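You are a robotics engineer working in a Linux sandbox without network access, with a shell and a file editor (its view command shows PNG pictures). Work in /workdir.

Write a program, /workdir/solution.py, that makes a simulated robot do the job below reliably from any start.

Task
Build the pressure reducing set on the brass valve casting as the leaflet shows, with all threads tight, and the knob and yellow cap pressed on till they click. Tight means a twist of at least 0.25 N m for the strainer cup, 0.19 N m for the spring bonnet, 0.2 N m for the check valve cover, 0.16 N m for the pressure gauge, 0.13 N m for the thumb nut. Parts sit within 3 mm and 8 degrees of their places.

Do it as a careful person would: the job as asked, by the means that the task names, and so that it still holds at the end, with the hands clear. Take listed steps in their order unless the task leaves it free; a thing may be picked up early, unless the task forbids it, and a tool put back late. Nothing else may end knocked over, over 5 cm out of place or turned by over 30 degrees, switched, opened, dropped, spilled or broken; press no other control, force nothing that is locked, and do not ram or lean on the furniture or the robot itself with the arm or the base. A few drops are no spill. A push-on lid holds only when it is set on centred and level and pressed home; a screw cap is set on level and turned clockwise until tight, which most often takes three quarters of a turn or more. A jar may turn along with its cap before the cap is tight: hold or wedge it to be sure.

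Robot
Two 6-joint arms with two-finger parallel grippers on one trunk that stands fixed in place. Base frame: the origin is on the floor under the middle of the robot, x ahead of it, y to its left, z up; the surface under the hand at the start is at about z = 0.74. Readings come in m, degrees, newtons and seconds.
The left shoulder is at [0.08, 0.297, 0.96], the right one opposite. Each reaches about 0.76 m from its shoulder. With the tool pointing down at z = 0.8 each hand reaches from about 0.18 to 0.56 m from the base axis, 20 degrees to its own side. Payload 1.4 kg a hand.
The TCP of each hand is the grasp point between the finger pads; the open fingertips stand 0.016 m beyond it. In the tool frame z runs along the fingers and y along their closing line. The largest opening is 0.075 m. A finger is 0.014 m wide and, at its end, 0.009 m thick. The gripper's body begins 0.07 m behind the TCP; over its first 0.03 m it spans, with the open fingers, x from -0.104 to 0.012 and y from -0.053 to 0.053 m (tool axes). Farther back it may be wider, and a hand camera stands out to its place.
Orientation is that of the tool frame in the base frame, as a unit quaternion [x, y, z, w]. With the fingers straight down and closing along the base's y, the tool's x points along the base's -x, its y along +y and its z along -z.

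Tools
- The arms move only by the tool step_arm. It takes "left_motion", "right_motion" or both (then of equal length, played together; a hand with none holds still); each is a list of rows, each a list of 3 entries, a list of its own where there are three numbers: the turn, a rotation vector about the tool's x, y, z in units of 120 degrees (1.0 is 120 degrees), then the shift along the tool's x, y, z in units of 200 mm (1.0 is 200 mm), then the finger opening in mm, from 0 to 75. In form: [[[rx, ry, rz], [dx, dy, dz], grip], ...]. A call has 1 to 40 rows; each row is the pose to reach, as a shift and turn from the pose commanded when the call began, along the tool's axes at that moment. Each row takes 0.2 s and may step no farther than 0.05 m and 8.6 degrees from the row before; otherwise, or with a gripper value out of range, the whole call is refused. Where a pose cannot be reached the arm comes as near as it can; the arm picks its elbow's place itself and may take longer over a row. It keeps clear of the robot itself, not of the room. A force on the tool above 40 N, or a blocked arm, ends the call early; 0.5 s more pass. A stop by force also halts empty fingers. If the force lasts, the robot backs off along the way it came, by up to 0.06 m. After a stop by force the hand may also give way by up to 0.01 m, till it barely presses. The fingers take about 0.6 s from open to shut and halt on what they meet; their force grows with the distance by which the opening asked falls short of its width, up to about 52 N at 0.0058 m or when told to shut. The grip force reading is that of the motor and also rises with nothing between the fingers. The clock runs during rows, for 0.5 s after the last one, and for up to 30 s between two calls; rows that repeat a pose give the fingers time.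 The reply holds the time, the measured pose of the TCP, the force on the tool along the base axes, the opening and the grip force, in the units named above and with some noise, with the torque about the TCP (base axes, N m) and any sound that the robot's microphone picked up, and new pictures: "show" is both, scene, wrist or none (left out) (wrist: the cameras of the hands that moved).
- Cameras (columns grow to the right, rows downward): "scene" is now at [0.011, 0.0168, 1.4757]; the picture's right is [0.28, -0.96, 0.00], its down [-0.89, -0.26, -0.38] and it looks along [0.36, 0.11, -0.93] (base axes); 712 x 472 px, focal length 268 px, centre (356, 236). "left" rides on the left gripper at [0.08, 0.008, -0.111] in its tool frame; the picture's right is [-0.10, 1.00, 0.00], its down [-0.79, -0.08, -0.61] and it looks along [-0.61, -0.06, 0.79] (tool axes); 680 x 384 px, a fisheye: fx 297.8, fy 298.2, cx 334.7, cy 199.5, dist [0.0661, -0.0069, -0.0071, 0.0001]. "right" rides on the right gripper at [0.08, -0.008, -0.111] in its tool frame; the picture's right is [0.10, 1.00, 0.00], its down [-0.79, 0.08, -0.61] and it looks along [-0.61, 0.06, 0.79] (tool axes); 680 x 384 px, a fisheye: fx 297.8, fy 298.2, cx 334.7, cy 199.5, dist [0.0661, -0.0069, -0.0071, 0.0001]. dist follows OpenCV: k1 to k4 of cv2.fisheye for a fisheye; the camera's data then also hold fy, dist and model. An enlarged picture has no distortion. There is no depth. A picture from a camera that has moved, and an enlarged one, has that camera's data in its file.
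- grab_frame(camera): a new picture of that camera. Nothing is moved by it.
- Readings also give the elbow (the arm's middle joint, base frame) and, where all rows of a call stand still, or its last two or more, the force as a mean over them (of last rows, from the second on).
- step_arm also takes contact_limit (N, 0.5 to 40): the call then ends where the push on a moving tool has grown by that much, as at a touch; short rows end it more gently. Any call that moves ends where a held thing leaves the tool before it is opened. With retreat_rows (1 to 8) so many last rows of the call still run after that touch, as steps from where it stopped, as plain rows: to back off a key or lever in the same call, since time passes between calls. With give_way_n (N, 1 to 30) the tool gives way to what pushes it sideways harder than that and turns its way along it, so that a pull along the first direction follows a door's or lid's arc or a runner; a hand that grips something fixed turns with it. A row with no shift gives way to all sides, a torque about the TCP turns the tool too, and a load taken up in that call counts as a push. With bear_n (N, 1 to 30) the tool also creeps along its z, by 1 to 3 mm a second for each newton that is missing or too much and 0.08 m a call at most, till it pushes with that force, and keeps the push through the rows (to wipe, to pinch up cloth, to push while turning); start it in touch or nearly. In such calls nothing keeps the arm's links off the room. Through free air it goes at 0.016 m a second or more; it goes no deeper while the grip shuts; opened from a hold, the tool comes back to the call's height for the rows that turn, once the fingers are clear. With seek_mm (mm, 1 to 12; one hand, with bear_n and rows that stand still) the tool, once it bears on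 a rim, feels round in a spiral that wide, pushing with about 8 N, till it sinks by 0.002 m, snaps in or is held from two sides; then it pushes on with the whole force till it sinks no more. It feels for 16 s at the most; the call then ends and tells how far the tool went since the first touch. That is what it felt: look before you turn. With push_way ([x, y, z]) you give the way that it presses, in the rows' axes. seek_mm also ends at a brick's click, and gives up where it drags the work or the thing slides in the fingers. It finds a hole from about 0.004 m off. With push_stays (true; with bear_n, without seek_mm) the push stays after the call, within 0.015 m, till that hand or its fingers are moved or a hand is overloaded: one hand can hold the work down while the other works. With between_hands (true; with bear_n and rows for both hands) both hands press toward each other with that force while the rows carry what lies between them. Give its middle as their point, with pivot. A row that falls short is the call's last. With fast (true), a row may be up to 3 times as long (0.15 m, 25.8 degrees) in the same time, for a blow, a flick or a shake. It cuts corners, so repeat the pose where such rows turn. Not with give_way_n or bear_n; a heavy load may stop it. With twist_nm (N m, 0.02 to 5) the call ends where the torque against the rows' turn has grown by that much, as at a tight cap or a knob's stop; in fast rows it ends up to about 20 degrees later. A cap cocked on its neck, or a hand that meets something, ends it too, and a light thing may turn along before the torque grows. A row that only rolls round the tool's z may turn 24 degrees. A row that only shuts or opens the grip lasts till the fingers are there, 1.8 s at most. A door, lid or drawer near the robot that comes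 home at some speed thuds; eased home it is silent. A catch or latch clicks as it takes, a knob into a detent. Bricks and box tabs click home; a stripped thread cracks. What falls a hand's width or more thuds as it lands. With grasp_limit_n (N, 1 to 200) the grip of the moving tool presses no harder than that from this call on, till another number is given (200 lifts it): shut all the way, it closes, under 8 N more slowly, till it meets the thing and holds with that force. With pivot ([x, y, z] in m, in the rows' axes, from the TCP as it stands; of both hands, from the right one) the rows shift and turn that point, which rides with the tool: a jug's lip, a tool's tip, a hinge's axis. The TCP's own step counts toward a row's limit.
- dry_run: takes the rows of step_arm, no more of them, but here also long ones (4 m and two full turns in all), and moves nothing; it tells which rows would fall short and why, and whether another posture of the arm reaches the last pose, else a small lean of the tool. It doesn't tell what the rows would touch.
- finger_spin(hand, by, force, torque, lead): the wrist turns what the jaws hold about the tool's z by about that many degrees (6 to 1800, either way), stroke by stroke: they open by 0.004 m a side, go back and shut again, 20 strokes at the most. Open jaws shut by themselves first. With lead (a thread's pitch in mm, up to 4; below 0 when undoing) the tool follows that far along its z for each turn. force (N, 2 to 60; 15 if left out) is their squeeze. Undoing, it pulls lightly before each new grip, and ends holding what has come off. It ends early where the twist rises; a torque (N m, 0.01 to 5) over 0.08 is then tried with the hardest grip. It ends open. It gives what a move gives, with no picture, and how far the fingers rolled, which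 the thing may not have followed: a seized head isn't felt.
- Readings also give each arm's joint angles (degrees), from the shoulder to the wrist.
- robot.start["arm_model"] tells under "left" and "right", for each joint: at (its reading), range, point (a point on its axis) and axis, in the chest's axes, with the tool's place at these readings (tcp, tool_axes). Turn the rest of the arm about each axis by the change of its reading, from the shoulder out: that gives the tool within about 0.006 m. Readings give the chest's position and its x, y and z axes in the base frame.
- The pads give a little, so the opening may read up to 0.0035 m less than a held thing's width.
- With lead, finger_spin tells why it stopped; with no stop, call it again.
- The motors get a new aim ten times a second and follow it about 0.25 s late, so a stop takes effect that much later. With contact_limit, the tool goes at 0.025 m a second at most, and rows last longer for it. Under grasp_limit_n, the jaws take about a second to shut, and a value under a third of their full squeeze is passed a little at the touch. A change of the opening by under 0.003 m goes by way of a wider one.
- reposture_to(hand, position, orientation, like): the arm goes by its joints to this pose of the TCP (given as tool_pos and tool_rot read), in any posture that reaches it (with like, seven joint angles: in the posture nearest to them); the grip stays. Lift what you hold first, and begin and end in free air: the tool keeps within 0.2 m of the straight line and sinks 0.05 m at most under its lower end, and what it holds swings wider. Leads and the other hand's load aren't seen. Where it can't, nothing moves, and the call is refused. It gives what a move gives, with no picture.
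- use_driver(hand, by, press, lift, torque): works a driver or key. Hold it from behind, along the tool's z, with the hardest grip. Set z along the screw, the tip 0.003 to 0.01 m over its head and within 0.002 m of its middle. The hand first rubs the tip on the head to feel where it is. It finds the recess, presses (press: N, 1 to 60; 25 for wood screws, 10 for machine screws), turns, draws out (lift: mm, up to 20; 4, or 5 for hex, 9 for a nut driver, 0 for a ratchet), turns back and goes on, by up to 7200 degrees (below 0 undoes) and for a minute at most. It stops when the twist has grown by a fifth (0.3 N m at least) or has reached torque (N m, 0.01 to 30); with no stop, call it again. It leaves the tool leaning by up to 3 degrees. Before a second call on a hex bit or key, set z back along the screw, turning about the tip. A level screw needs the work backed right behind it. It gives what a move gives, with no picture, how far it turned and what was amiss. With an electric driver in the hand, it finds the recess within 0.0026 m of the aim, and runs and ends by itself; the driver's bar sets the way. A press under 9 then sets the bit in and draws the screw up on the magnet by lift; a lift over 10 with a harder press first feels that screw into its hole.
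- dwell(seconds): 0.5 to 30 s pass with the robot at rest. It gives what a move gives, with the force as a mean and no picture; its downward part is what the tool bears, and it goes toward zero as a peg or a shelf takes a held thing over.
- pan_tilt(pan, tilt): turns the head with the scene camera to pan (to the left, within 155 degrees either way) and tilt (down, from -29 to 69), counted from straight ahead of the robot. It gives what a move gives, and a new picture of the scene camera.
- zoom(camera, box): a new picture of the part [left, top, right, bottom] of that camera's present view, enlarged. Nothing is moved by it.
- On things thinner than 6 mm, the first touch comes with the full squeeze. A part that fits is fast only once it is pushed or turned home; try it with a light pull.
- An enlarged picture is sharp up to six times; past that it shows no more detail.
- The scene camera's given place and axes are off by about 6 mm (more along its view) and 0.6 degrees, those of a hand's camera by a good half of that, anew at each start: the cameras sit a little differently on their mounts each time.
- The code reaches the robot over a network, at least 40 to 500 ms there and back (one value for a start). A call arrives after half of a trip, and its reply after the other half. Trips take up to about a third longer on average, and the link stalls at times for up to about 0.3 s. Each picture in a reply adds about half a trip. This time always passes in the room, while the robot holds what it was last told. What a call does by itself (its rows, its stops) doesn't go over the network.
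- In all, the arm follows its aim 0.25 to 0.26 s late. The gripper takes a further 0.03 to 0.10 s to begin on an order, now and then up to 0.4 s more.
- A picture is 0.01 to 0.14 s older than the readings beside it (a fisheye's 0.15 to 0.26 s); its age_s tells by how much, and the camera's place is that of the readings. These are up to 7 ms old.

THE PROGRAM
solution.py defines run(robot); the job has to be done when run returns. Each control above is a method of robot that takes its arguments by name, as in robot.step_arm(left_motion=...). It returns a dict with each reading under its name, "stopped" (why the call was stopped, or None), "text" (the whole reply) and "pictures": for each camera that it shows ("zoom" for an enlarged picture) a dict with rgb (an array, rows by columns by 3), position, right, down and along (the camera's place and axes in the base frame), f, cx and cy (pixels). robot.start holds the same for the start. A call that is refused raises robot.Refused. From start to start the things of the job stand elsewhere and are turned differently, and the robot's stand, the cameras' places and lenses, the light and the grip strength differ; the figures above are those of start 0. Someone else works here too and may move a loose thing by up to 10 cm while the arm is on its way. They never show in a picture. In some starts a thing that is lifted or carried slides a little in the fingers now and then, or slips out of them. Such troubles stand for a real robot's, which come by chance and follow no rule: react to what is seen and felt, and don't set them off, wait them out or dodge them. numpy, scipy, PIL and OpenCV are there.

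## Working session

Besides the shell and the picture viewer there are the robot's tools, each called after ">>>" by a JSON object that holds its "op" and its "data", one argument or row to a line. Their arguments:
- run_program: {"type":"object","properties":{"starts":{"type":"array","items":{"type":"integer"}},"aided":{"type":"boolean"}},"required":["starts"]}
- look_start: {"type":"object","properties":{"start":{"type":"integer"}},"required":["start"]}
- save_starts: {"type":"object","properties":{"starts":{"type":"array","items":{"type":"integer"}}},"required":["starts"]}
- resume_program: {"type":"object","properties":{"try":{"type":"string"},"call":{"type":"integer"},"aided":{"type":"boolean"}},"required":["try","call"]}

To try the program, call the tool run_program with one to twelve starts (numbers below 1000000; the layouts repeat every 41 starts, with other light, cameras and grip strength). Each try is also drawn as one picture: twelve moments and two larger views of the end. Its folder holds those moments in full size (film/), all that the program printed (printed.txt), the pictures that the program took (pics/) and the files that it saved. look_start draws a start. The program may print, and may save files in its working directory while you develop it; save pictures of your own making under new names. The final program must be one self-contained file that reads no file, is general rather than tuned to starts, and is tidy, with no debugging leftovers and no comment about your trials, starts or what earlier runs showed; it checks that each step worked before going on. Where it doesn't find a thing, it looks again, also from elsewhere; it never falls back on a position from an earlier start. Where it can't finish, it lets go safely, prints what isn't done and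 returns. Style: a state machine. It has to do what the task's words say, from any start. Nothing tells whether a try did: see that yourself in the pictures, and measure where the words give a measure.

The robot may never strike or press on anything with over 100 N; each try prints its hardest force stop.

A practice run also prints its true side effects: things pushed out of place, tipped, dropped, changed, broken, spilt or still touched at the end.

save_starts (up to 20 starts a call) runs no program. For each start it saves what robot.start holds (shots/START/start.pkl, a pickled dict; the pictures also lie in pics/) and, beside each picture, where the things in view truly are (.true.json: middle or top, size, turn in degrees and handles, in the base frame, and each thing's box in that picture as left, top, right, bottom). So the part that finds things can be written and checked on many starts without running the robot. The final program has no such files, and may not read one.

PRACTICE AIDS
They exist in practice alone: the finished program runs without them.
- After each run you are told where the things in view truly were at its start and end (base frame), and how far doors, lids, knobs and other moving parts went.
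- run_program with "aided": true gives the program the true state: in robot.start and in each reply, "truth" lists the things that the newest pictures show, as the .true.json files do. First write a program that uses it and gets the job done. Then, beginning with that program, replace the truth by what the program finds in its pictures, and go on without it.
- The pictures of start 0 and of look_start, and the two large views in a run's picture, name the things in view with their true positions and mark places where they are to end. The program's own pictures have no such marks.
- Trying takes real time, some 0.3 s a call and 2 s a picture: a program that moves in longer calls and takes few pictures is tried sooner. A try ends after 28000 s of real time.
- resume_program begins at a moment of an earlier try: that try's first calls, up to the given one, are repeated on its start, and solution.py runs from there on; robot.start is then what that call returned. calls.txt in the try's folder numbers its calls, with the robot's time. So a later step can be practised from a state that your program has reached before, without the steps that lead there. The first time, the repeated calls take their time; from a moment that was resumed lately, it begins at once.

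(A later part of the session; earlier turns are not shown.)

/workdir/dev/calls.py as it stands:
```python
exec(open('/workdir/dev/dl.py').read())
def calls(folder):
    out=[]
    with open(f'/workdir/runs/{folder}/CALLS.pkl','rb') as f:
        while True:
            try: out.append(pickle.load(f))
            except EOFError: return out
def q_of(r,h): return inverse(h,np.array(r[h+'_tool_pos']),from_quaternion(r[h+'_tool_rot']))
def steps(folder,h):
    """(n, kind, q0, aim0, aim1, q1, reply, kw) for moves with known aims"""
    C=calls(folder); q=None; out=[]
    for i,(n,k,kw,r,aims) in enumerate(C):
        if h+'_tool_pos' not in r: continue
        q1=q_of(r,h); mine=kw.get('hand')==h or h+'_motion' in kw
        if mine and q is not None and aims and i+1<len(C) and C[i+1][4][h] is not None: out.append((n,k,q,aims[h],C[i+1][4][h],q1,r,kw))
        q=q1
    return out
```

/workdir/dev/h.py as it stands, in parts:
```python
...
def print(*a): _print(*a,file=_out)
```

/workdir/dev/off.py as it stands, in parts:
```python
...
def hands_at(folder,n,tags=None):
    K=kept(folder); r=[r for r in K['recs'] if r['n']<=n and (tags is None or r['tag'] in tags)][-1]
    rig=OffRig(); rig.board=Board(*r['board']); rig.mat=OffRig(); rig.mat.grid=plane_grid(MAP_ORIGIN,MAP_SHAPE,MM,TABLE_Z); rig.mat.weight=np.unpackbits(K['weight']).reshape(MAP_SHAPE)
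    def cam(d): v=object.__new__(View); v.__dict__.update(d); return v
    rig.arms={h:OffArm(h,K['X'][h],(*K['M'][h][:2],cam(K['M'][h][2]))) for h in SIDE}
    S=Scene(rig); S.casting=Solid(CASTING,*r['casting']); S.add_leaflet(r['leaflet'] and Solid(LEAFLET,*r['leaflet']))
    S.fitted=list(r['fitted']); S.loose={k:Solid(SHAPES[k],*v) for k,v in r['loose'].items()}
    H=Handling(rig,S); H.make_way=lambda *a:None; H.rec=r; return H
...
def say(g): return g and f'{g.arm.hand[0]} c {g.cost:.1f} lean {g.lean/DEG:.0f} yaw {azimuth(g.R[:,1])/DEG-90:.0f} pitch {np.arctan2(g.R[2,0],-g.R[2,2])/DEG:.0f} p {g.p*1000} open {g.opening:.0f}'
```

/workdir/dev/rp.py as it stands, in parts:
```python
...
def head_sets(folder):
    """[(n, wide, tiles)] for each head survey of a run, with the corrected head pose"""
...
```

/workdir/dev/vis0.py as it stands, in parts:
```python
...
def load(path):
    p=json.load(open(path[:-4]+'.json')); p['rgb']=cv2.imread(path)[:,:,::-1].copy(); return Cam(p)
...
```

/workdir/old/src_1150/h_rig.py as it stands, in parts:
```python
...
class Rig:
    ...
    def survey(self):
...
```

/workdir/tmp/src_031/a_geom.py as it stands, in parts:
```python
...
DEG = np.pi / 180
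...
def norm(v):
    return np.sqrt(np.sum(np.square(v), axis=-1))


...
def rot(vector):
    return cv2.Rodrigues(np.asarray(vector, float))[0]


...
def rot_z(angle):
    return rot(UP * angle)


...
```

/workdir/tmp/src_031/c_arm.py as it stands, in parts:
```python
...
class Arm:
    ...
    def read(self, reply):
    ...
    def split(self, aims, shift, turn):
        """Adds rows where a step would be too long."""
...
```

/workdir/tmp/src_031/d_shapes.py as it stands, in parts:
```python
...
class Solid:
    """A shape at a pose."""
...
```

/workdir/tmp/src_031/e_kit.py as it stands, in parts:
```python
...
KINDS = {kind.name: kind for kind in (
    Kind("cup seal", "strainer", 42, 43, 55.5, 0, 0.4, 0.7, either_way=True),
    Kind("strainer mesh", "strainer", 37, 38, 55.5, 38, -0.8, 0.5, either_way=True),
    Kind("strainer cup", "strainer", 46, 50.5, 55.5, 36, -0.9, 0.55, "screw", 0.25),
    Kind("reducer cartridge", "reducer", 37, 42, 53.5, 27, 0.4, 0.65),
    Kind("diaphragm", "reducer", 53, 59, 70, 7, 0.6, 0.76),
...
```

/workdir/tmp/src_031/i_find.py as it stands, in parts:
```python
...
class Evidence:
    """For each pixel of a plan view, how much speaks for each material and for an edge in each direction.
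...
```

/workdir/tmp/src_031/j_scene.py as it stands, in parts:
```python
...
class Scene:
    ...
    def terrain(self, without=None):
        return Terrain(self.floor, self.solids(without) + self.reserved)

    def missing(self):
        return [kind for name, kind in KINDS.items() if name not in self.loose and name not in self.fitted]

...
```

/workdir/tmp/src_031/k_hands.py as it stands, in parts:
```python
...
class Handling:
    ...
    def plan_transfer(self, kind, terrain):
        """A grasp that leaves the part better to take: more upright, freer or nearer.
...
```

View /workdir/tmp/m.png

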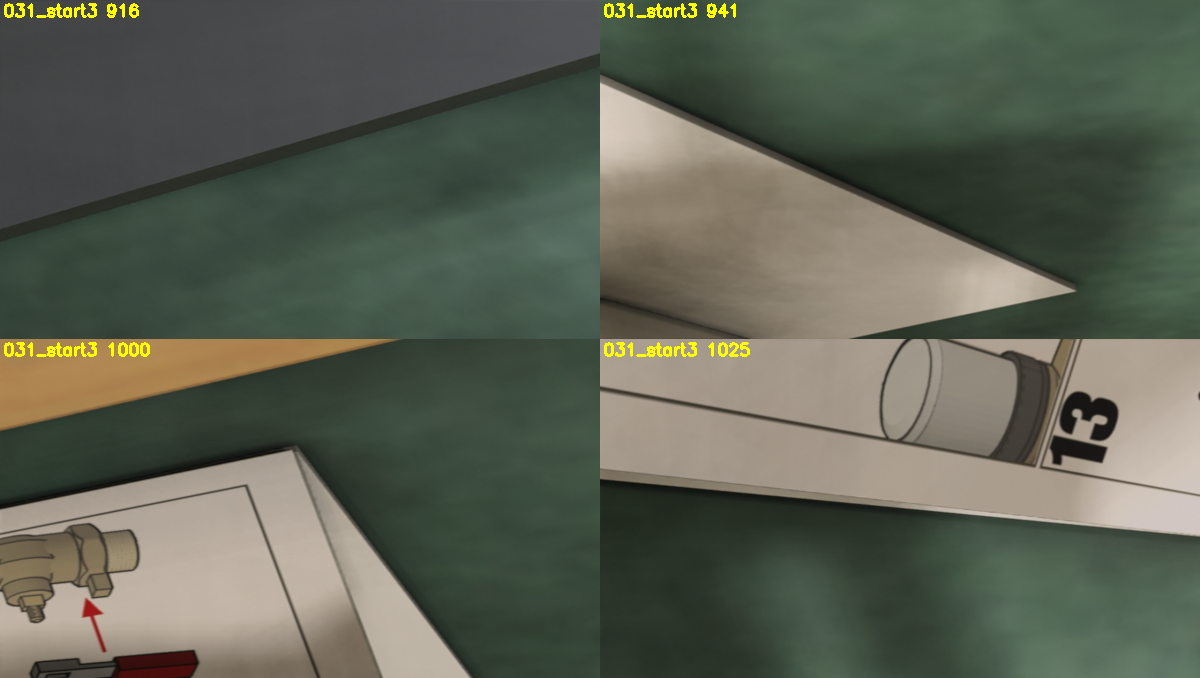

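```bash
cd /workdir && cat src/i_find.py
```

```text
# ---------------------------------------------------------------- telling things by colour and outline

MAT_MIDDLE, MAT_REACH = np.array([0.43, 0, TABLE_Z]), np.array([0.23, 0.5, 1])
DIRECTIONS, EDGE_WORTH, GLARE = 8, 4, 231
BARE_WOOD = np.float32([32, -14, 60])

# Each material's colours as (share, three mean hues, their spreads) in hundredths; wood's are relative to its grain.
PALETTE = {
    MAT: [(80, -1, 0, 3, 5, 5, 22), (20, 2, -2, -33, 5, 5, 23)],
    WOOD: [(60, 1, 0, 0, 3, 4, 10), (18, 8, -7, -22, 5, 6, 22), (20, 18, -18, -65, 8, 9, 33),
           (2, -7, 10, 8, 5, 6, 17)],
    BRASS: [(41, 38, -30, 14, 5, 6, 26), (18, 28, -4, 35, 9, 16, 36), (18, 44, -45, -1, 5, 8, 25),
            (14, 28, -35, -67, 15, 11, 33), (5, 32, -14, -140, 10, 12, 25), (5, 55, -67, -19, 7, 12, 33)],
    BLACK: [(58, 23, 15, -53, 5, 6, 45), (28, 24, 6, -101, 11, 6, 40), (15, 42, -10, -88, 9, 10, 51)],
    WHITE: [(65, 22, 16, 69, 5, 6, 26), (23, 24, 6, 28, 6, 6, 35), (12, 36, -6, 26, 5, 6, 27)],
    GREY: [(57, 20, 16, 30, 5, 6, 33), (43, 32, 0, 9, 6, 8, 27)],
    STEEL: [(57, 22, 16, 64, 5, 6, 23), (28, 33, 3, -47, 7, 8, 56), (15, 44, -20, -8, 5, 7, 34)],
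    BLUE: [(37, 1, 55, -47, 19, 17, 47), (32, -50, 80, -10, 16, 14, 21), (31, -40, 84, -77, 16, 10, 35)],
    GREEN: [(40, -67, -51, -61, 25, 11, 34), (37, -59, -34, 12, 13, 7, 26), (23, -87, -50, 8, 7, 6, 20)],
    YELLOW: [(49, 22, -36, 55, 5, 25, 19), (33, 50, -136, -32, 8, 30, 30), (18, 36, -109, 36, 6, 29, 27)],
    ORANGE: [(76, 60, -26, 32, 11, 6, 20), (24, 92, -47, -35, 13, 11, 29)],
    RED: [(61, 98, 8, 13, 20, 5, 19), (39, 126, -13, -36, 31, 12, 34)],
    CLEAR: [(64, 16, 17, 54, 5, 5, 26), (36, 18, 11, -4, 6, 5, 24)],
}


def mat_colour(view):
    pixels = np.stack(np.meshgrid(*[np.arange(0, n, 4) for n in view.size]), -1)
    mat = mat_mask(view.rgb)[::4, ::4] & np.all(np.abs(view.on_plane(pixels, TABLE_Z) - MAT_MIDDLE) < MAT_REACH, -1)
    if mat.sum() < 30:
        raise Trouble("the bench mat is not in view")
    return np.median(view.rgb[::4, ::4][mat], 0).astype(np.float32) + 6


def plan_view(wide, tiles, low, high, z, step):
    """Pictures from one camera joined into a view straight down, with a pixel to each step at height z.

    Its colours are given in units of the mat's colour; they are zero where nothing is seen.
    """
    grid = plane_grid(low, np.rint((high - low)[:2] / step).astype(int), step, z)
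    base = warp(wide.rgb.astype(np.float32) + 6, wide, grid)
    base[~shrink(base[..., 0] > 5.9, 3)] = 0
    total, weight = base.copy(), np.ones(grid.shape[:2], np.float32)
    for tile in tiles:
        corners = (tile.on_plane(tile.size * np.array([[0, 0], [0, 1], [1, 0], [1, 1]]), z) - low)[:, :2] / step
        part = tuple(slice(max(int(a), 0), max(int(b), 0)) for a, b in zip(corners.min(0), corners.max(0)))
        if min(weight[part].shape) < 20:
            continue
        feather = cv2.distanceTransform(np.pad(np.ones(tile.size[::-1] - 6, np.uint8), 3), cv2.DIST_L1, 3)
        smooth = blur(tile.rgb.astype(np.float32) + 6, 0.35 * step * tile.scale(grid[part].mean((0, 1))))
        image = warp(np.dstack([smooth, np.minimum(feather, 40)]), tile, grid[part])
        image, inside = image[..., :3], image[..., 3]
        own, other = image[inside > 0][::7], base[part][inside > 0][::7]
        sound = (np.maximum(own, other).max(-1) < GLARE) & (np.minimum(own, other).min(-1) > 30)
        if sound.sum() > 100:
            gain = np.median(other[sound] / own[sound], 0)
            trust = inside ** 2 * min(gain.mean(), 1.5) ** 4
            total[part] += np.maximum(image * gain, base[part] * (image > GLARE)) * trust[..., None]
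            weight[part] += trust
    cy, cx = (wide.p - low)[:2] / step
    return View(dict(rgb=total / weight[..., None] / mat_colour(wide), position=wide.p, right=[0, 1, 0],
                     down=[1, 0, 0], along=-UP, f=(wide.p[2] - z) / step, cx=cx, cy=cy))


def hues(rgb):
    """Redness, blueness and lightness, in hundredths of log scales."""
    return np.log(rgb + 1e-3) @ np.float32([[100, 0, 30], [-100, -100, 50], [0, 100, 20]])


def grain(hue, on_board, pace):
    """The hues of the bare board, which change across its grain and hardly along it."""
    if on_board.sum() < 100 * pace:
        return BARE_WOOD
    usual = np.clip(np.median(hue[on_board][::5], 0), BARE_WOOD - [16, 16, 45], BARE_WOOD + [16, 20, 60])
    relative = (np.clip(hue - usual, [-16, -20, -25], [16, 22, 35]) * on_board[..., None] * 3 + 128).astype(np.uint8)
    narrow = cv2.medianBlur(np.ascontiguousarray(relative[:, ::pace]), 9)
    return usual + (cv2.resize(narrow, hue.shape[1::-1]).astype(np.float32) - 128) / 3


def likelihood(hue, material):
    layers, total = np.moveaxis(hue, -1, 0).astype(np.float32, order="C"), 0
    for share, *row in PALETTE[material]:
        distance = sum(np.square((layer - mean) / spread) for layer, mean, spread in zip(layers, row[:3], row[3:]))
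        total = total + share * 630 / (row[3] * row[4] * row[5]) * np.exp(-0.5 * np.minimum(distance, 60))
    return total


@lru_cache(maxsize=None)
def aspect(shape, distance, polar, around):
    """What an eye sees of a shape: skin points with their colours and areas, and edges with their tangents."""
    solid = Solid(shape)
    eye = solid.middle + distance * (np.sin(polar) * heading(around) + np.cos(polar) * UP)
    spacing = np.clip(solid.size / 14, 1.2 * MM, 3 * MM)
    points, normals, colours = solid.skin(spacing)
    facing = np.sum(normals * unit(eye - points), 1)
    seen = facing > 0.15
    seen[seen] = ~solid.hides(points[seen], eye)
    rims, tangents = solid.edges(eye, spacing)
    worth = np.r_[facing[seen] * (spacing / MM) ** 2, np.full(len(rims), EDGE_WORTH * spacing / MM)]
    return np.r_[points[seen], rims], colours[seen], tangents, worth.astype(np.float32)


def seen_from(solid, eye):
    """The solid's aspect in the base frame."""
    sight = (eye - solid.middle) @ solid.R
    polar, around, turn = angle_between(sight, UP), azimuth(sight), solid.R
    if isinstance(solid.shape, Lathe):
        polar, around, turn = round(polar / 0.1) * 0.1, 0, turn @ rot_z(around)
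    else:
        polar, around = round(polar / 0.2) * 0.2, round(around / 0.3) * 0.3
    points, colours, tangents, worth = aspect(solid.shape, 0.75 if norm(sight) > 0.35 else 0.18, polar, around)
    return solid.p + points @ turn.T, colours, tangents @ turn.T, worth


def tipped(tilts):
    """Turns that tip a round part by these angles, in a coarse ring of directions."""
    return [rot(heading(around) * tilt) for tilt in tilts
            for around in np.linspace(0, 2 * np.pi, 1 + int(15 * abs(np.sin(tilt))), endpoint=False)]


@lru_cache(maxsize=None)
def rests(kind):
    """The ways in which a part can lie on level ground."""
    if not kind.round:
        return [rot_z(yaw * DEG) @ rot([roll * DEG, 0, 0]) for yaw in range(0, 360, 15) for roll in (0, 90, 180, 270)]
    outline = np.r_[kind.shape.starts, kind.shape.starts * [-1, 1]]
    hull = outline[cv2.convexHull(np.float32(outline / MM), returnPoints=False).ravel()]
    tilts = {round(abs(azimuth(side)), 3) for side in np.roll(hull, -1, 0) - hull if norm(side) > 6 * MM}
    return tipped(sorted(tilt for tilt in tilts if tilt < 1.6 or not kind.either_way))


class Sighting:
    """How a solid fits a picture: its score, how well colours and edges agree, and how much of it is in view."""

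    def __init__(self, solid, values, shown, worth, edge):
        self.solid, self.score, self.shown = solid, values @ worth, shown @ worth / worth.sum()
        self.colour, self.outline = (values[part] @ worth[part] / ((0.75 * shown[part] + 0.25) @ worth[part])
                                     for part in (~edge, edge))
        self.quality = np.clip(self.colour + 0.9, 0, 1.7) * np.clip(self.outline, 0, 0.7)


class Evidence:
    """For each pixel of a plan view, how much speaks for each material and for an edge in each direction.

    The mat's layer tells instead whether the pixel is seen and not yet explained, the wood's whether it is bare.
    """

    SCALE = 40

    def __init__(self, view, board):
        self.view, self.board = view, board
        self.per_mm = view.f[0] / (view.p[2] - BOARD_Z) * MM
        corner, following = view.on_plane([[0, 0], [0, 1]], TABLE_Z)
        self.ground = plane_grid(corner, view.size[::-1], following[0] - corner[0], TABLE_Z)
        nearer = (view.p[2] - BOARD_Z) / (view.p[2] - TABLE_Z)
        raised = in_strips(lambda ground: board.outside(view.p + (ground - view.p) * nearer), self.ground)
        beyond = np.minimum(in_strips(board.outside, self.ground), raised)
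        seen = shrink(np.pad(view.rgb[2:-2, 2:-2, 0] > 0, 2), 5)
        self.layers = np.zeros((*seen.shape, len(PALETTE) + DIRECTIONS), np.int8)
        self.weigh_colours(seen & (raised < -2 * MM), beyond)
        self.weigh_edges((np.abs(raised) < 1.5 * MM) | (np.abs(beyond) < 1.5 * MM))
        self.blank(~seen | (in_strips(board.in_work_area, self.ground) == 0))

    def weigh_colours(self, on_board, beyond):
        hue = hues(self.view.rgb)
        wood = hue - grain(hue, on_board, round(10 * self.per_mm))
        for first in range(0, len(hue), 64):
            rows = slice(first, first + 64)
            odds = [likelihood((wood if material == WOOD else hue)[rows], material) for material in PALETTE]
            odds[WOOD] = odds[MAT] * (beyond[rows] > -4 * MM) + odds[WOOD] * (beyond[rows] < 4 * MM)
            rest = odds[WOOD] + 0.1 * sum(odds[2:]) + 0.2
            odds[BRASS] = odds[BRASS] + 0.3 * odds[WHITE] + 0.6 * odds[WOOD] * on_board[rows]
            for k, own in enumerate(odds):
                self.layers[rows, :, k] = np.clip(np.log((own + 0.1) / rest), -1.5, 1.5) * self.SCALE
            self.layers[rows, :, WOOD] = np.where(odds[WOOD] > 0.5 * rest, 1, -1)
        self.layers[..., MAT] = 1

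    def weigh_edges(self, board_rim):
        image = blur(np.sqrt(90 * self.view.rgb), 0.5)
        image = np.dstack([cv2.Sobel(image, -1, *order, scale=1 / 8) for order in ((1, 0), (0, 1))])

        def slopes(strip):
            return np.stack([norm(strip[..., 3:] * np.float32(np.cos(a)) - strip[..., :3] * np.float32(np.sin(a)))
                             for a in np.arange(DIRECTIONS) * np.pi / DIRECTIONS])

        steepest = in_strips(lambda strip: slopes(strip).max(0), image) + 1e-3
        usual = steepest ** 3 * (blur(steepest, 1.8) + 0.07)
        for first in range(0, len(image), 64):
            rows = slice(first, first + 64)
            weights = np.clip(slopes(image[rows]) ** 4 / usual[rows] - 0.6, -0.5, np.where(board_rim[rows], 0.25, 1))
            self.layers[rows, :, len(PALETTE):] = np.moveaxis(weights, 0, -1) * self.SCALE

    def blank(self, mask):
        self.layers[mask] = 0

    def claim(self, solid):
        """Takes a solid's outline out of the evidence."""
        mask = np.zeros(self.layers.shape[:2], np.uint8)
        for piece in solid.pieces():
            if isinstance(piece.shape, Hull):
                rays = unit(piece.at(piece.shape.corners) - self.view.p)
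                rays[:, 2] = np.minimum(rays[:, 2], -0.1)
                outline = cv2.convexHull(np.rint(self.view.project(self.view.p + rays)).astype(np.int32))
                cv2.fillConvexPoly(mask, outline, 1)
            else:
                spots = np.rint(self.view.project(piece.skin(1.5 * MM)[0])).astype(int)
                spots = spots[self.view.shows(spots)]
                mask[spots[:, 1], spots[:, 0]] = 1
        self.blank(grow(mask, 2 * round(2 * self.per_mm) + 1))

    def marks(self, solid):
        """The pixel, layer and worth of each point at which a solid is tested."""
        points, colours, tangents, worth = seen_from(solid, self.view.p)
        pixels = self.view.project(points)
        along = self.view.project(points[len(colours):] + 1e-4 * tangents) - pixels[len(colours):]
        direction = np.rint(azimuth(along.T) / np.pi * DIRECTIONS).astype(int) % DIRECTIONS
        return np.rint(pixels).astype(int), np.r_[colours, len(PALETTE) + direction], worth

    def values(self, pixels, layers):
        pixels = np.clip(pixels, 0, self.view.size - 1)
        return self.layers[pixels[..., 1], pixels[..., 0], layers]

    def judge(self, solid):
        pixels, layers, worth = self.marks(solid)
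        return Sighting(solid, self.values(pixels, layers) / self.SCALE, self.values(pixels, MAT), worth,
                        layers >= len(PALETTE))

    def slide(self, solid, reach, step):
        """The best score of a solid as it slides over the picture by so many mm, and where its middle then shows."""
        pixels, layers, worth = self.marks(solid)
        offsets = np.arange(-int(reach / step), int(reach / step) + 1) * max(1, round(step * self.per_mm))
        shifts = np.stack(np.meshgrid(offsets, offsets), -1).reshape(-1, 2)
        strides = np.array([1, self.view.size[0]]) * self.layers.shape[2]
        cells = (shifts @ strides)[:, None] + (np.clip(pixels, 0, self.view.size - 1) @ strides + layers)
        scores = self.layers.take(cells, mode="clip") @ worth / self.SCALE
        return scores.max(), self.view.project(solid.middle) + shifts[scores.argmax()]

    def rested(self, shape, R, pixel):
        """The shape at rest on the bench, with its middle showing at this pixel."""
        middle = ball_of(shape)[0]
        points = (skin_of(shape, 3 * MM)[0] - middle) @ R.T
        low = points[:, 2].min()
        points = points[points[:, 2] < low + BOARD_Z - TABLE_Z]
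        heights = TABLE_Z - low + np.linspace(0, BOARD_Z - TABLE_Z, 15)
        middles = self.view.on_plane(pixel, heights[:, None])
        cloud = middles[:, None] + points
        sunk = np.max(np.minimum(BOARD_Z - cloud[..., 2], -self.board.outside(cloud)), 1)
        return Solid(shape, middles[np.argmax(sunk < np.where(heights < heights[-1], 1.5 * MM, 1))] - R @ middle, R)

    def climb(self, shape, R, pixel, free=False):
        """Shifts a shape and turns it, about the vertical or freely, to where it fits best."""
        score, pixel = self.slide(self.rested(shape, R, pixel), 3, 1)
        step = min(8 * DEG, 5 * MM / ball_of(shape)[1]) if free or not isinstance(shape, Lathe) or abs(R[2, 2]) < 0.99 else 0
        while step > 0.8 * MM / ball_of(shape)[1]:
            was = score
            for axis, sign in itertools.product(R.T[:2] if free else [UP], (-1, 1)):
                turned = rot(axis * sign * step) @ R
                other, where = self.slide(self.rested(shape, turned, pixel), 2, 1)
                if other > score:
                    score, pixel, R = other, where, turned
            step *= 0.9 if score > was else 0.5
        score, pixel = self.slide(self.rested(shape, R, pixel), 1, 0.5)
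        return self.judge(self.rested(shape, R, pixel))

    def sweep(self, shape, turns, pixel, reach, count):
        """The few best, and well distinct, among these turns of a shape, each with its pixel."""
        trials = [(*self.slide(self.rested(shape, R, pixel), reach, max(1.5, reach / 6)), R) for R in turns]
        axes, kept = np.s_[:, 2:] if isinstance(shape, Lathe) else np.s_[:], []
        for _, where, R in sorted(trials, key=lambda trial: -trial[0]):
            if len(kept) < count and all(np.abs(R - other)[axes].max() > 0.5 for other, _ in kept):
                kept.append((R, where))
        return kept

    def search(self, kind, pixel, reach):
        """The best fit of a part within so many mm of a pixel; it lies level unless it plainly leans on something."""
        shape = kind.shape
        starts = self.sweep(shape, rests(kind), pixel, reach, 3)
        if kind.round and all(R[2, 2] < 0.99 for R, _ in starts):
            starts += self.sweep(shape, [np.eye(3)], pixel, reach, 1)
        fits = [self.climb(shape, R, where) for R, where in starts]
        level = max(fits, key=lambda seen: seen.score + abs(seen.score) * 0.04 * (seen.solid.axis[2] > 0.99))
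        if not kind.round:
            return level
        pixel, poor = self.view.project(level.solid.middle), level.quality < 0.3 and level.colour > 0.3
        propped = poor or abs(self.board.outside(level.solid.middle)) < kind.diameter / 2 + 8 * MM
        starts = [(level.solid.R, pixel)] + self.sweep(shape, tipped(np.radians([20, 40]) if propped else []), pixel,
                                                       reach if poor else 6, 1 + poor)
        leaning = max((self.climb(shape, R, where, True) for R, where in starts), key=lambda seen: seen.score)
        plain = leaning.score - level.score > abs(level.score) * (0.06 if propped else 0.25)
        return leaning if plain and angle_between(leaning.solid.axis, level.solid.axis) > 8 * DEG else level

    def either_end(self, kind, seen):
        """A sighting, and the part turned end for end if that fits nearly as well; each with its trust."""
        yield seen, 1.0
        if kind.round and not kind.either_way and seen.score > 0:
            other = self.climb(kind.shape, seen.solid.R @ rot([np.pi, 0, 0]), self.view.project(seen.solid.middle))
            if other.score > 0.85 * seen.score:
                yield other, 1 + 0.06 * other.solid.axis[2]

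    def proposals(self, kind, tried):
        """The places not yet tried that hold most of a part's colours."""
        shares = np.bincount(kind.colours, minlength=len(PALETTE)) / len(kind.colours)
        size = int(1.5 * ball_of(kind.shape)[1] / MM * self.per_mm / 2) | 1
        vote = 0
        for k in np.flatnonzero(shares > 0.1):
            layer = np.clip(self.layers[::2, ::2, k] / np.float32(self.SCALE) + 0.9, 0, 1.5) * self.layers[::2, ::2, MAT]
            vote = vote + np.minimum(cv2.blur(layer, (size, size)), 1.5 * shares[k])
        sharp = cv2.blur((self.layers[::2, ::2, len(PALETTE):].max(-1) > self.SCALE / 2).astype(np.float32), (size, size))
        vote = blur(vote * np.minimum(sharp / 0.1, 1), 1 + size / 8)
        peaks = (vote > 0.06) & (vote >= cv2.dilate(vote, np.ones((size, size), np.uint8)))
        for pixel in np.argwhere(peaks)[np.argsort(-vote[peaks])][:, ::-1] * 2.0:
            if all(norm(pixel - other) > size / 2 for other in tried):
                tried.append(pixel)
                yield pixel

    def find(self, kinds, least):
        """Finds those of the parts that are in view, the plainest first, and claims them."""
        found, entries, tried = {}, [], {kind: [] for kind in kinds}
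        for count, needed in zip((2, 1, 3, 3), np.maximum((0.55, 0.4, 0.3, 0), least)):
            for kind in kinds:
                reach = int(0.5 * ball_of(kind.shape)[1] / MM) + 2
                for pixel in itertools.islice(self.proposals(kind, tried[kind]), count * (kind.name not in found)):
                    entries.append((self.search(kind, pixel, reach), kind))
            while entries := [(self.judge(seen.solid), kind) for seen, kind in entries if kind.name not in found]:
                seen, kind = max(entries, key=lambda entry: entry[0].score * max(entry[0].quality - needed, 0) ** 0.5)
                if seen.quality <= needed:
                    break
                found[kind.name] = seen
                self.claim(seen.solid)
        return found

    def match(self, layer, boxes, degrees):
        """Fits a pattern of boxes to a layer; gives the share met, the pixel and the yaw."""
        vote = cv2.resize(np.sign(layer).astype(np.float32), None, fx=0.25, fy=0.25, interpolation=cv2.INTER_AREA)
        origin = self.view.on_plane([1.5, 1.5], TABLE_Z)
        step = self.view.on_plane([1.5, 5.5], TABLE_Z)[0] - origin[0]
        share, place, yaw = match_pattern(vote, origin, step, boxes, degrees)
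        return share, self.view.project(at_height(place, TABLE_Z)), yaw

    def find_leaflet(self):
        boxes = [([0, -0.21], [0.06, 0.21], -1), ([-0.02, -0.21], [0, 0.21], 2),
                 ([0, 0.24], [0.03, 0.27], 2), ([0, -0.27], [0.03, -0.24], 2)]
        share, pixel, yaw = self.match(self.layers[..., WOOD], boxes, np.arange(-18, 19, 1.5))
        return Solid(LEAFLET, self.view.on_plane(pixel, TABLE_Z), rot_z(yaw)) if share > 0.4 else None

    def find_casting(self, shape):
        _, pixel, yaw = self.match(self.layers[..., BRASS], [([-0.16, -0.018], [0.16, 0.018], 1)], range(0, 180, 3))
        fits = [self.follow(self.rested(shape, rot_z(turn), pixel), 24) for turn in (yaw, yaw + np.pi)]
        return max(fits, key=lambda seen: seen.score)

    def follow(self, solid, reach):
        """The best fit of a solid that may have slid by so many mm and turned a little."""
        return self.climb(solid.shape, solid.R, self.slide(solid, reach, 2)[1])

    def confirm(self, solid, reach=4):
        """The best fit of a solid close to where it is thought to be."""
        _, pixel = self.slide(solid, reach, 1)
        shift = self.view.on_plane(pixel, solid.middle[2]) - solid.middle
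        return self.judge(Solid(solid.shape, solid.p + shift, solid.R))
```

```bash
cd /workdir && cat dev/rp.py; python3 - <<'E'
import pickle,numpy as np
np.set_printoptions(precision=3,suppress=True)
for f in ('031_start3',):
    R=pickle.load(open(f'runs/{f}/REC.pkl','rb'))
    for r in R:
        if r['tag']=='survey': print(r['n'],r['loose'].get('check valve',[None])[0], r['leaflet'][0])
E
ls runs | grep start3$; grep -n "scan\|SURVEY" runs/028_start3/OUT.txt | head -8 | cut -c1-200
```

```text
"""replay helpers"""
exec(open('/workdir/dev/calls.py').read())
@lru_cache(maxsize=None)
def picmap(folder):
    ns=[n for n,k,*_ in calls(folder) if k in('grab_frame','zoom','pan_tilt')]
    fs=sorted((f for f in glob.glob(f'/workdir/runs/{folder}/pics/*.png') if not os.path.basename(f).startswith('000')),key=lambda f:int(os.path.basename(f).split('_')[0]))
    assert abs(len(ns)-len(fs))<2,(len(ns),len(fs)); return dict(zip(ns,fs))
def recs(folder): return pickle.load(open(f'/workdir/runs/{folder}/REC.pkl','rb'))
def view_of(folder,r,key):
    n,p,R=r['views'][key]; return load(picmap(folder)[n]).posed(p,R)
def fitted_of(r):
    c=Solid(CASTING,*r['casting']); return c,{n:Solid(SHAPES[n],[KINDS[n].port,0,KINDS[n].seat],rot_z(np.pi)).carried(c.p,c.R) for n in r['fitted']}
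def draw(v,*solids,others=(),colours=((255,0,255),(255,255,0),(0,255,255),(255,80,0)),sp=2*MM):
    im=v.rgb.copy()
    for s,c in zip(solids,itertools.cycle(colours)):
        for u in np.clip(v.project(s.edges(v.p,sp,others)[0]),-99,9999): cv2.circle(im,(int(u[0]*16),int(u[1]*16)),14,c,-1,cv2.LINE_AA,4)
    return im
def label(im,t): cv2.putText(im,t,(3,16),0,0.55,(255,255,0),2); return im
def fit(im,w=450,h=254): return cv2.resize(im,(w,h),interpolation=cv2.INTER_AREA)
class FakeArm:
    def __init__(s,hand,p,R,w): s.hand,s.pose,s.width=hand,(p,R),w
class FakeRig:
    def __init__(s,f,r): s.f,s.r=f,r
    def hand_view(s,*a): return view_of(s.f,s.r,'wide'),True
    def hand_zoom(s,*a): return view_of(s.f,s.r,'zoom')
def scene_of(f,r):
    S=object.__new__(Scene); S.rig=FakeRig(f,r); S.board=Board(*r['board']); S.casting=Solid(CASTING,*r['casting']); S.leaflet=r['leaflet'] and Solid(LEAFLET,*r['leaflet'])
    S.fitted=list(r['fitted']); S.loose={n:Solid(SHAPES[n],*v) for n,v in r['loose'].items()}
    S.pegs=[p.carried(S.board.centre,rot_z(S.board.yaw)) for p in PEGS]; S.reserved=[]; S.ruled_out=[]; return S
def head_sets(folder):
    """[(n, wide, tiles)] for each head survey of a run, with the corrected head pose"""
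    pm=picmap(folder); ns=sorted(pm); out=[]; corr=None
    for i,n in enumerate(ns):
        if pm[n].endswith('scene.png') and i+12<len(ns):
            V=[load(pm[m]) for m in ns[i:i+13]]
            if corr is None: corr=fit_board(V[1:])
            V=[v.posed(v.p+UP*corr[1],corr[2]@v.R) for v in V]; yield ns[i+12],V[0],V[1:]
19 [ 0.158 -0.224  0.75 ] [0.513 0.004 0.74 ]
92 [ 0.158 -0.224  0.75 ] [0.513 0.004 0.74 ]
936 [0.595 0.241 0.75 ] [0.513 0.004 0.74 ]
961 [ 0.157 -0.179  0.75 ] [0.513 0.004 0.74 ]
995 [0.511 0.219 0.75 ] [0.513 0.004 0.74 ]
1020 [0.555 0.23  0.75 ] [0.513 0.004 0.74 ]
1045 [0.577 0.221 0.748] [0.513 0.004 0.74 ]
1070 None [0.513 0.004 0.74 ]
1107 None [0.513 0.004 0.74 ]
006_start3
011_start3
018_start3
026_start3
027_start3
028_start3
029_start3
030_start3
031_start3
1:SURVEY t 14 missing [] casting [ 268.71 -189.99] -82 sh 0.49 tilted {'check valve': 80} mem 301
5:SURVEY t 122 missing [] casting [ 318.56 -190.5 ] -83 sh 0.48 tilted {'check valve': 80} mem 326
153:SURVEY t 1147 missing [] casting [ 317.67 -189.02] -84 sh 0.49 tilted {'check valve': 80} mem 350
162:SURVEY t 1232 missing [] casting [ 317.7  -189.04] -84 sh 0.49 tilted {'check valve': 90} mem 350
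166:SURVEY t 1270 missing [] casting [ 317.71 -189.04] -84 sh 0.5 tilted {'check valve': 91} mem 350
169:SURVEY t 1299 missing [] casting [ 317.71 -189.04] -84 sh 0.49 tilted {'check valve': 91} mem 350
```

```bash
cd /workdir && cat src/h_rig.py | head -60; cat > tmp/a2.py <<'E'
exec(open('/workdir/dev/off.py').read())
import sys
for folder in sys.argv[1:]:
    n,wide,T=next(head_sets(folder)); H=hands_at(folder,n+1); S=H.scene; r=H.rec
    S.loose=dict(S.sockets); S.casting=None; out={}
    f=Evidence.find
    def g(s,k,l):
        o=f(s,k,l); out.update(o); return o
    Evidence.find=g; S.survey(wide,T); Evidence.find=f
    tr=r['alltruth']
    print(folder,*[f"{k.split()[-1]} {s.quality:.2f}"+('' if k in tr and norm((s.solid.middle-tr[k]['centre'])[:2])<.025 else '(X)') for k,s in sorted(out.items(),key=lambda kv:kv[1].quality)[:4]],'missing',[k.name for k in S.missing()],flush=True)
E
(python3 tmp/a2.py 031_start{3,9,17,18,20,21} > tmp/o1.txt 2>&1 &  python3 tmp/a2.py 031_start{24,25,26,27,28,29} > tmp/o2.txt 2>&1; wait); cat tmp/o1.txt tmp/o2.txt
```

```text
# ---------------------------------------------------------------- cameras and arms together

HOME = {"left": np.array([0.30, 0.36, 0.97]), "right": np.array([0.30, -0.38, 0.97])}
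HEAD_POSES = ((0, 62), (-6, 58), (6, 66))


class Rig:
    """The robot with its cameras, calibrated against the bench."""

    def __init__(self, robot):
        self.robot = robot
        self.arms = {hand: Arm(robot, hand) for hand in SIDE}
        self.head_poses = itertools.cycle(HEAD_POSES)
        self.head = self.rise = self.tilt = self.board = self.mat = None

    def swing(self, hand, p, R):
        """A quick move high above the bench."""
        arm = self.arms[hand]
        arm.play_path([arm.solve(p, R)], fast=True)

    def zoom(self, camera, wide, point, half):
        centre = np.clip(wide.project(point), half, wide.size - half)
        reply = self.robot.zoom(camera=camera, box=np.r_[centre - half, centre + half].tolist())
        return View(reply["pictures"]["zoom"])

    def head_views(self):
        """The head camera's picture and enlarged tiles of it, taken with both arms out of the way."""
        for hand, side in SIDE.items():
            self.swing(hand, np.array([0.1, 0.6 * side, 1.0]), tool_turn(60 * DEG * side))
        if not self.board:
            self.head = dict(zip(("pan", "tilt"), next(self.head_poses)))
        wide = View(self.robot.pan_tilt(**self.head)["pictures"]["scene"])
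        tiles = [self.zoom("scene", wide, np.array([x, y, 0.76]), wide.size / 12)
                 for x in (0.25, 0.43, 0.62) for y in (0.40, 0.14, -0.12, -0.38)]
        for hand in SIDE:
            self.swing(hand, HOME[hand], tool_turn(0))
        if not self.board:
            self.board, self.rise, self.tilt = fit_board(tiles)
        wide, *tiles = (view.posed(view.p + UP * self.rise, self.tilt @ view.R) for view in (wide, *tiles))
        self.mat = self.mat or MatMap(tiles)
        return wide, tiles

    def hand_view(self, hand, searches=(5, 3)):
        """A wide picture from a hand; tells too whether it refined what is known of that hand's pose."""
        arm = self.arms[hand]
        arm.rest()
        raw = View(self.robot.grab_frame(camera=hand)["pictures"][hand])
        guess = arm.place_camera(raw)
        located = self.mat.locate(guess, searches)
        if located:
            arm.learn(guess, *located)
        return arm.place_camera(raw), bool(located)

    def hand_zoom(self, hand, point, half):
        """An enlarged picture round a point."""
        arm = self.arms[hand]
        arm.rest()
        p, R = arm.pose
Traceback (most recent call last):
  File "/workdir/tmp/a2.py", line 4, in <module>
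    n,wide,T=next(head_sets(folder)); H=hands_at(folder,n+1); S=H.scene; r=H.rec
                                        ~~~~~~~~^^^^^^^^^^^^
  File "<string>", line 29, in hands_at
IndexError: list index out of range
Traceback (most recent call last):
  File "/workdir/tmp/a2.py", line 4, in <module>
    n,wide,T=next(head_sets(folder)); H=hands_at(folder,n+1); S=H.scene; r=H.rec
                                        ~~~~~~~~^^^^^^^^^^^^
  File "<string>", line 29, in hands_at
IndexError: list index out of range
```

```bash
cd /workdir && sed -i 's/H=hands_at(folder,n+1)/H=hands_at(folder,n+4)/' tmp/a2.py; (python3 tmp/a2.py 031_start{3,9,17,18,20,21} > tmp/o1.txt 2>&1 &  python3 tmp/a2.py 031_start{24,25,26,27,28,29} > tmp/o2.txt 2>&1; wait); cat tmp/o1.txt tmp/o2.txt; sed -n 60,90p src/h_rig.py
```

```text
031_start3 valve 0.41(X) cover 0.50 plate 0.67 cup 0.71 missing []
031_start9 cover 0.58 spring 0.66 plate 0.69 cap 0.76 missing []
031_start17 cover 0.45 nut 0.59(X) spring 0.63 cup 0.72 missing []
031_start18 cover 0.66 spring 0.78 nut 0.90(X) cup 0.90 missing []
031_start20 cover 0.51 spring 0.84 cup 0.85 bonnet 0.85 missing ['test point cap']
031_start21 cap 0.43 cover 0.56 plate 0.66 nut 0.67(X) missing []
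031_start24 cover 0.65 spring 0.68 plate 0.69 nut 0.85(X) missing []
031_start25 cover 0.65 nut 0.67(X) plate 0.71 cup 0.76 missing []
031_start26 plate 0.45 cup 0.67 spring 0.69 cover 0.72 missing []
031_start27 cover 0.60 cup 0.81 spring 0.82 nut 0.89(X) missing []
031_start28 spring 0.28 cover 0.55 plate 0.68 nut 0.82(X) missing []
031_start29 spring 0.48 nut 0.64(X) plate 0.65 cover 0.66 missing []
        p, R = arm.pose
        wide = arm.camera.posed(p + R @ arm.mount_p, R @ arm.mount_R)
        return arm.place_camera(self.zoom(hand, wide, point, np.clip(half * wide.scale(point), 57, 190)))

    def find_fingers(self, hand):
        arm = self.arms[hand]
        p, R = arm.pose
        view = self.hand_zoom(hand, p + R[:, 2] * 5 * MM, 0.062)
        mount = find_mount(view.posed(arm.mount_p, R.T @ view.R), arm.width)
        if mount is not None:
            arm.mount_p = mount
        return mount is not None

    def calibrate(self, hand):
        """Finds where the hand's camera sits, and where the hand truly is, from pictures of fingers and mat."""
        side, found, fingers = SIDE[hand], 0, False
        stops = ((0.38, 0.40, 0.96, 0, 0), (0.36, 0.36, 0.95, 70, 0), (0.38, 0.30, 0.95, -70, 0),
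                 (0.44, 0.30, 0.96, 0, -25), (0.33, 0.08, 0.95, -40, 0), (0.33, 0.44, 0.96, 30, -10),
                 (0.40, 0.20, 0.95, 30, 0), (0.36, 0.42, 0.95, -35, 0))
        for count, (x, y, z, yaw, pitch) in enumerate(stops):
            if count >= 5 and found >= 3 and fingers:
                break
            self.swing(hand, np.array([x, y * side, z]), tool_turn(yaw * side * DEG, pitch * DEG))
            fingers = fingers or self.find_fingers(hand)
            found += self.hand_view(hand, (36, 8, 3) if found < 3 else (14, 5, 3))[1]
        self.swing(hand, HOME[hand], tool_turn(0))
        if not (found and fingers):
            raise Trouble(f"the {hand} hand's camera could not be calibrated")
```

```bash
cd /workdir && sed -n 151,175p runs/028_start3/OUT.txt | cut -c1-220; cat > tmp/a3.py <<'E'
exec(open('/workdir/dev/off.py').read())
H=hands_at('031_start3',900); S=H.scene; k=KINDS['check valve']
print([(round(t/DEG),round(s/DEG)) for t,s in k.lies])
for x in (0.181,0.176):
  for yaw in (90,270,45,0):
    so=Solid(k.shape,[x,0.297,0.75],rot_z(yaw*DEG)@rot([0,np.pi/2,0])); so.p+=np.array([x,.297,.75])-so.middle
    S.loose[k.name]=so; t=time.time(); p=H.plan_transfer(k,S.terrain(k.name)); print(x,yaw,p and (say(p[0]),p[1]),round(time.time()-t))
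E
python3 tmp/a3.py
```

```text
!! fetch the left arm fell short t 1126 n 861 {'name': 'check valve', 'centre': [0.181, 0.297, 0.75], 'size': [0.02, 0.02, 0.036], 'yaw': 90.0, 'tilt': 90, 'foot_top_z': [0.74, 0.76]}
Setback in fetch: the left arm fell short
SURVEY t 1147 missing [] casting [ 317.67 -189.02] -84 sh 0.49 tilted {'check valve': 80} mem 350
  look l stop lever mat 0 c0.71 [0.81] moved [ 0.08 -1.1  -0.03] tilt 0 0 n 917
    closed at [0.43 0.67 0.66]
  pick l stop lever c 3.8 lean 0 at [0.25 0.28] w 17/15.7 ok True t 1179
  put [0.26 0.   0.74] q 0
  look l check valve mat 1 c0.77 s0.81 [] moved None tilt None 90 n 961
  look l check valve mat 1 c0.52 s1.17 [0.82] moved [ 1.64  1.52 -2.36] tilt 90 90 n 968
!! fetch row 1 steps farther than a row can; nothing moved t 1215 n 972 {'name': 'check valve', 'centre': [0.181, 0.297, 0.75], 'size': [0.02, 0.02, 0.036], 'yaw': 90.0, 'tilt': 90, 'foot_top_z': [0.74, 0.76]}
Setback in fetch: row 1 steps farther than a row can; nothing moved
SURVEY t 1232 missing [] casting [ 317.7  -189.04] -84 sh 0.49 tilted {'check valve': 90} mem 350
  look r check valve mat 1 c0.46 s0.48 [0.68] moved [-1.77 -0.05  0.02] tilt 91 90 n 1024
!! fetch no way was found to take the check valve as it lay t 1253 n 1024 {'name': 'check valve', 'centre': [0.181, 0.297, 0.75], 'size': [0.02, 0.02, 0.036], 'yaw': 90.0, 'tilt': 90, 'foot_top_z': [0.74, 0.76]}
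Setback in fetch: no way was found to take the check valve as it lay
SURVEY t 1270 missing [] casting [ 317.71 -189.04] -84 sh 0.5 tilted {'check valve': 91} mem 350
!! fetch the left arm fell short t 1283 n 1060 {'name': 'check valve', 'centre': [0.181, 0.297, 0.75], 'size': [0.02, 0.02, 0.036], 'yaw': 90.0, 'tilt': 90, 'foot_top_z': [0.74, 0.76]}
SKIPPED check valve
SURVEY t 1299 missing [] casting [ 317.71 -189.04] -84 sh 0.49 tilted {'check valve': 91} mem 350
== check valve cover t 1299
  look l check valve cover mat 1 c0.77 s0.77 [0.75] moved [0.34 0.16 0.05] tilt 0 0 n 1085
    closed at [-0.12  0.03  0.8 ]
  pick l check valve cover c 0.9 lean 0 at [0.35 0.24] w 33/31.5 ok True t 1321
  put [0.28 0.11 0.75] q 0
  look r check valve cover mat 1 c0.72 s0.72 [0.81] moved [-0.59  0.63 -0.07] tilt 0 0 n 1109
[(0, 16), (90, 36), (180, 45)]
0.181 90 ('l c 13.0 lean 90 yaw 0 pitch 0 p [181.  297.  762.5] open 51', 1) 3
0.181 270 ('l c 13.0 lean 90 yaw -0 pitch 0 p [181.  297.  762.5] open 51', 1) 1
0.181 45 None 1
0.181 0 ('l c 3.5 lean -84 yaw 0 pitch 6 p [178.5  297.   761.44] open 34', 1) 1
0.176 90 ('l c 14.0 lean 90 yaw 0 pitch 15 p [179.24 297.   762.07] open 51', 1) 1
0.176 270 ('l c 14.0 lean 90 yaw -0 pitch 15 p [179.24 297.   762.07] open 51', 1) 1
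0.176 45 None 1
0.176 0 ('l c 3.6 lean -90 yaw 0 pitch 0 p [190.3 297.  761.5] open 34', 1) 1
```

```bash
cd /workdir && awk '/== stop lever/,0' runs/031_start17/OUT.txt | cut -c1-230 | head -60
```

```text
== stop lever t 1780
  look l stop lever mat 0 c0.51 [0.83] moved [-0.45 -0.22 -0.07] tilt 1 0 n 1376
    closed at [-0.29  0.54 -0.85]
  pick l stop lever c 3.8 lean 0 at [0.35 0.26] w 17/15.5 ok True t 1798
  put [ 0.43 -0.03  0.74] q 0
  look r stop lever mat 1 c0.43 s0.64 [0.76] moved [-3.11  1.17 -0.02] tilt 179 2 n 1412
  pick r stop lever c 0.8 lean 0 at [0.42 0.  ] w 17/32.9 ok False t 1814
  look r stop lever mat 1 c1.01 s0.99 [0.74] moved [ 0.6   0.31 -0.03] tilt 179 2 n 1418
    closed at [0.99 1.37 4.07]
  pick r stop lever c 9.6 lean -150 at [ 0.42 -0.  ] w 17/15.5 ok True t 1835
    held [0.73] d [1.55 0.38 0.58] axis [-32.68  -0.03]
  put [ 0.43 -0.12  0.8 ] q 1
  look l stop lever mat 1 c0.23 s0.01 [0.75] moved [ 0.12 -3.59 -0.12] tilt 91 90 n 1454
    closed at [-0.75  0.91 -0.44]
  pick l stop lever c 7.3 lean 42 at [ 0.43 -0.11] w 17/15.6 ok True t 1870
    held [0.7] d [-0.87  0.51 -1.94] axis [42.14  0.03]
  put [0.27 0.04 0.74] q 0
  look r stop lever mat 1 c0.68 s0.98 [0.82] moved [-1.63 -2.39 -0.04] tilt 179 180 n 1497
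  pick r stop lever c 2.0 lean 0 at [0.29 0.07] w 17/24.5 ok False t 1896
  look l stop lever mat 1 c1.05 s1.07 [0.86] moved [ 0.19 -1.42 -0.  ] tilt 180 180 n 1505
    closed at [ 0.33 -0.28  1.9 ]
  pick l stop lever c 11.7 lean -150 at [0.28 0.06] w 17/15.5 ok True t 1914
    held [0.8] d [-0.11  0.33  0.21] axis [-28.16  -0.04]
  put [0.38 0.   0.8 ] q 1
  look r stop lever mat 0 c0.00 s0.56 [0.58] moved [-23.33  34.66 -17.56] tilt 179 20 n 1537
  pick r stop lever c 7.6 lean 42 at [ 0.39 -0.01] w 17/32.5 ok False t 1936
  look r stop lever mat 1 c0.79 s0.81 [0.68] moved [-0.99  0.42  0.04] tilt 179 20 n 1542
!! fetch no way was found to take the stop lever as it lay t 1942 n 1542 {'name': 'stop lever', 'centre': [0.363, 0.054, 0.755], 'size': [0.065, 0.017, 0.012], 'yaw': 124.0, 'tilt': 20, 'foot_top_z': [0.738, 0.771]}
Setback in fetch: no way was found to take the stop lever as it lay
SURVEY t 1957 missing ['stop lever'] casting [ 338.09 -159.94] 99 sh 0.48 tilted {} mem 353
  scan left [0.3  0.46] ['stop lever']
  scan left [0.3 0.3] ['stop lever']
  scan left [0.3  0.14] ['stop lever']
  scan right [ 0.3  -0.02] ['stop lever']
  scan right [ 0.3  -0.18] ['stop lever']
  scan right [ 0.3  -0.34] ['stop lever']
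  scan left [0.45 0.46] ['stop lever']
  scan left [0.45 0.3 ] ['stop lever']
  scan left [0.45 0.14] ['stop lever']
  scan right [ 0.45 -0.02] []
  look r stop lever mat 1 c0.75 s0.80 [0.64] moved [-0.16 -0.36  0.03] tilt 179 20 n 1620
!! fetch no way was found to take the stop lever as it lay t 2032 n 1620 {'name': 'stop lever', 'centre': [0.363, 0.054, 0.755], 'size': [0.065, 0.017, 0.012], 'yaw': 124.0, 'tilt': 20, 'foot_top_z': [0.738, 0.771]}
Setback in fetch: no way was found to take the stop lever as it lay
SURVEY t 2048 missing ['stop lever'] casting [ 338.15 -159.99] 99 sh 0.47 tilted {} mem 354
  scan left [0.3  0.46] ['stop lever']
  scan left [0.3 0.3] ['stop lever']
  scan left [0.3  0.14] ['stop lever']
  scan right [ 0.3  -0.02] ['stop lever']
  scan right [ 0.3  -0.18] ['stop lever']
  scan right [ 0.3  -0.34] ['stop lever']
  scan left [0.45 0.46] ['stop lever']
  scan left [0.45 0.3 ] ['stop lever']
  scan left [0.45 0.14] ['stop lever']
  scan right [ 0.45 -0.02] []
  look r stop lever mat 1 c0.71 s0.77 [0.66] moved [-0.38 -0.23  0.07] tilt 178 20 n 1698
!! fetch no way was found to take the stop lever as it lay t 2121 n 1698 {'name': 'stop lever', 'centre': [0.363, 0.054, 0.755], 'size': [0.065, 0.017, 0.012], 'yaw': 124.0, 'tilt': 20, 'foot_top_z': [0.738, 0.771]}
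Setback in fetch: no way was found to take the stop lever as it lay
SURVEY t 2136 missing ['stop lever'] casting [ 338.14 -160.  ] 99 sh 0.47 tilted {} mem 354
  scan left [0.3  0.46] ['stop lever']
  scan left [0.3 0.3] ['stop lever']
```

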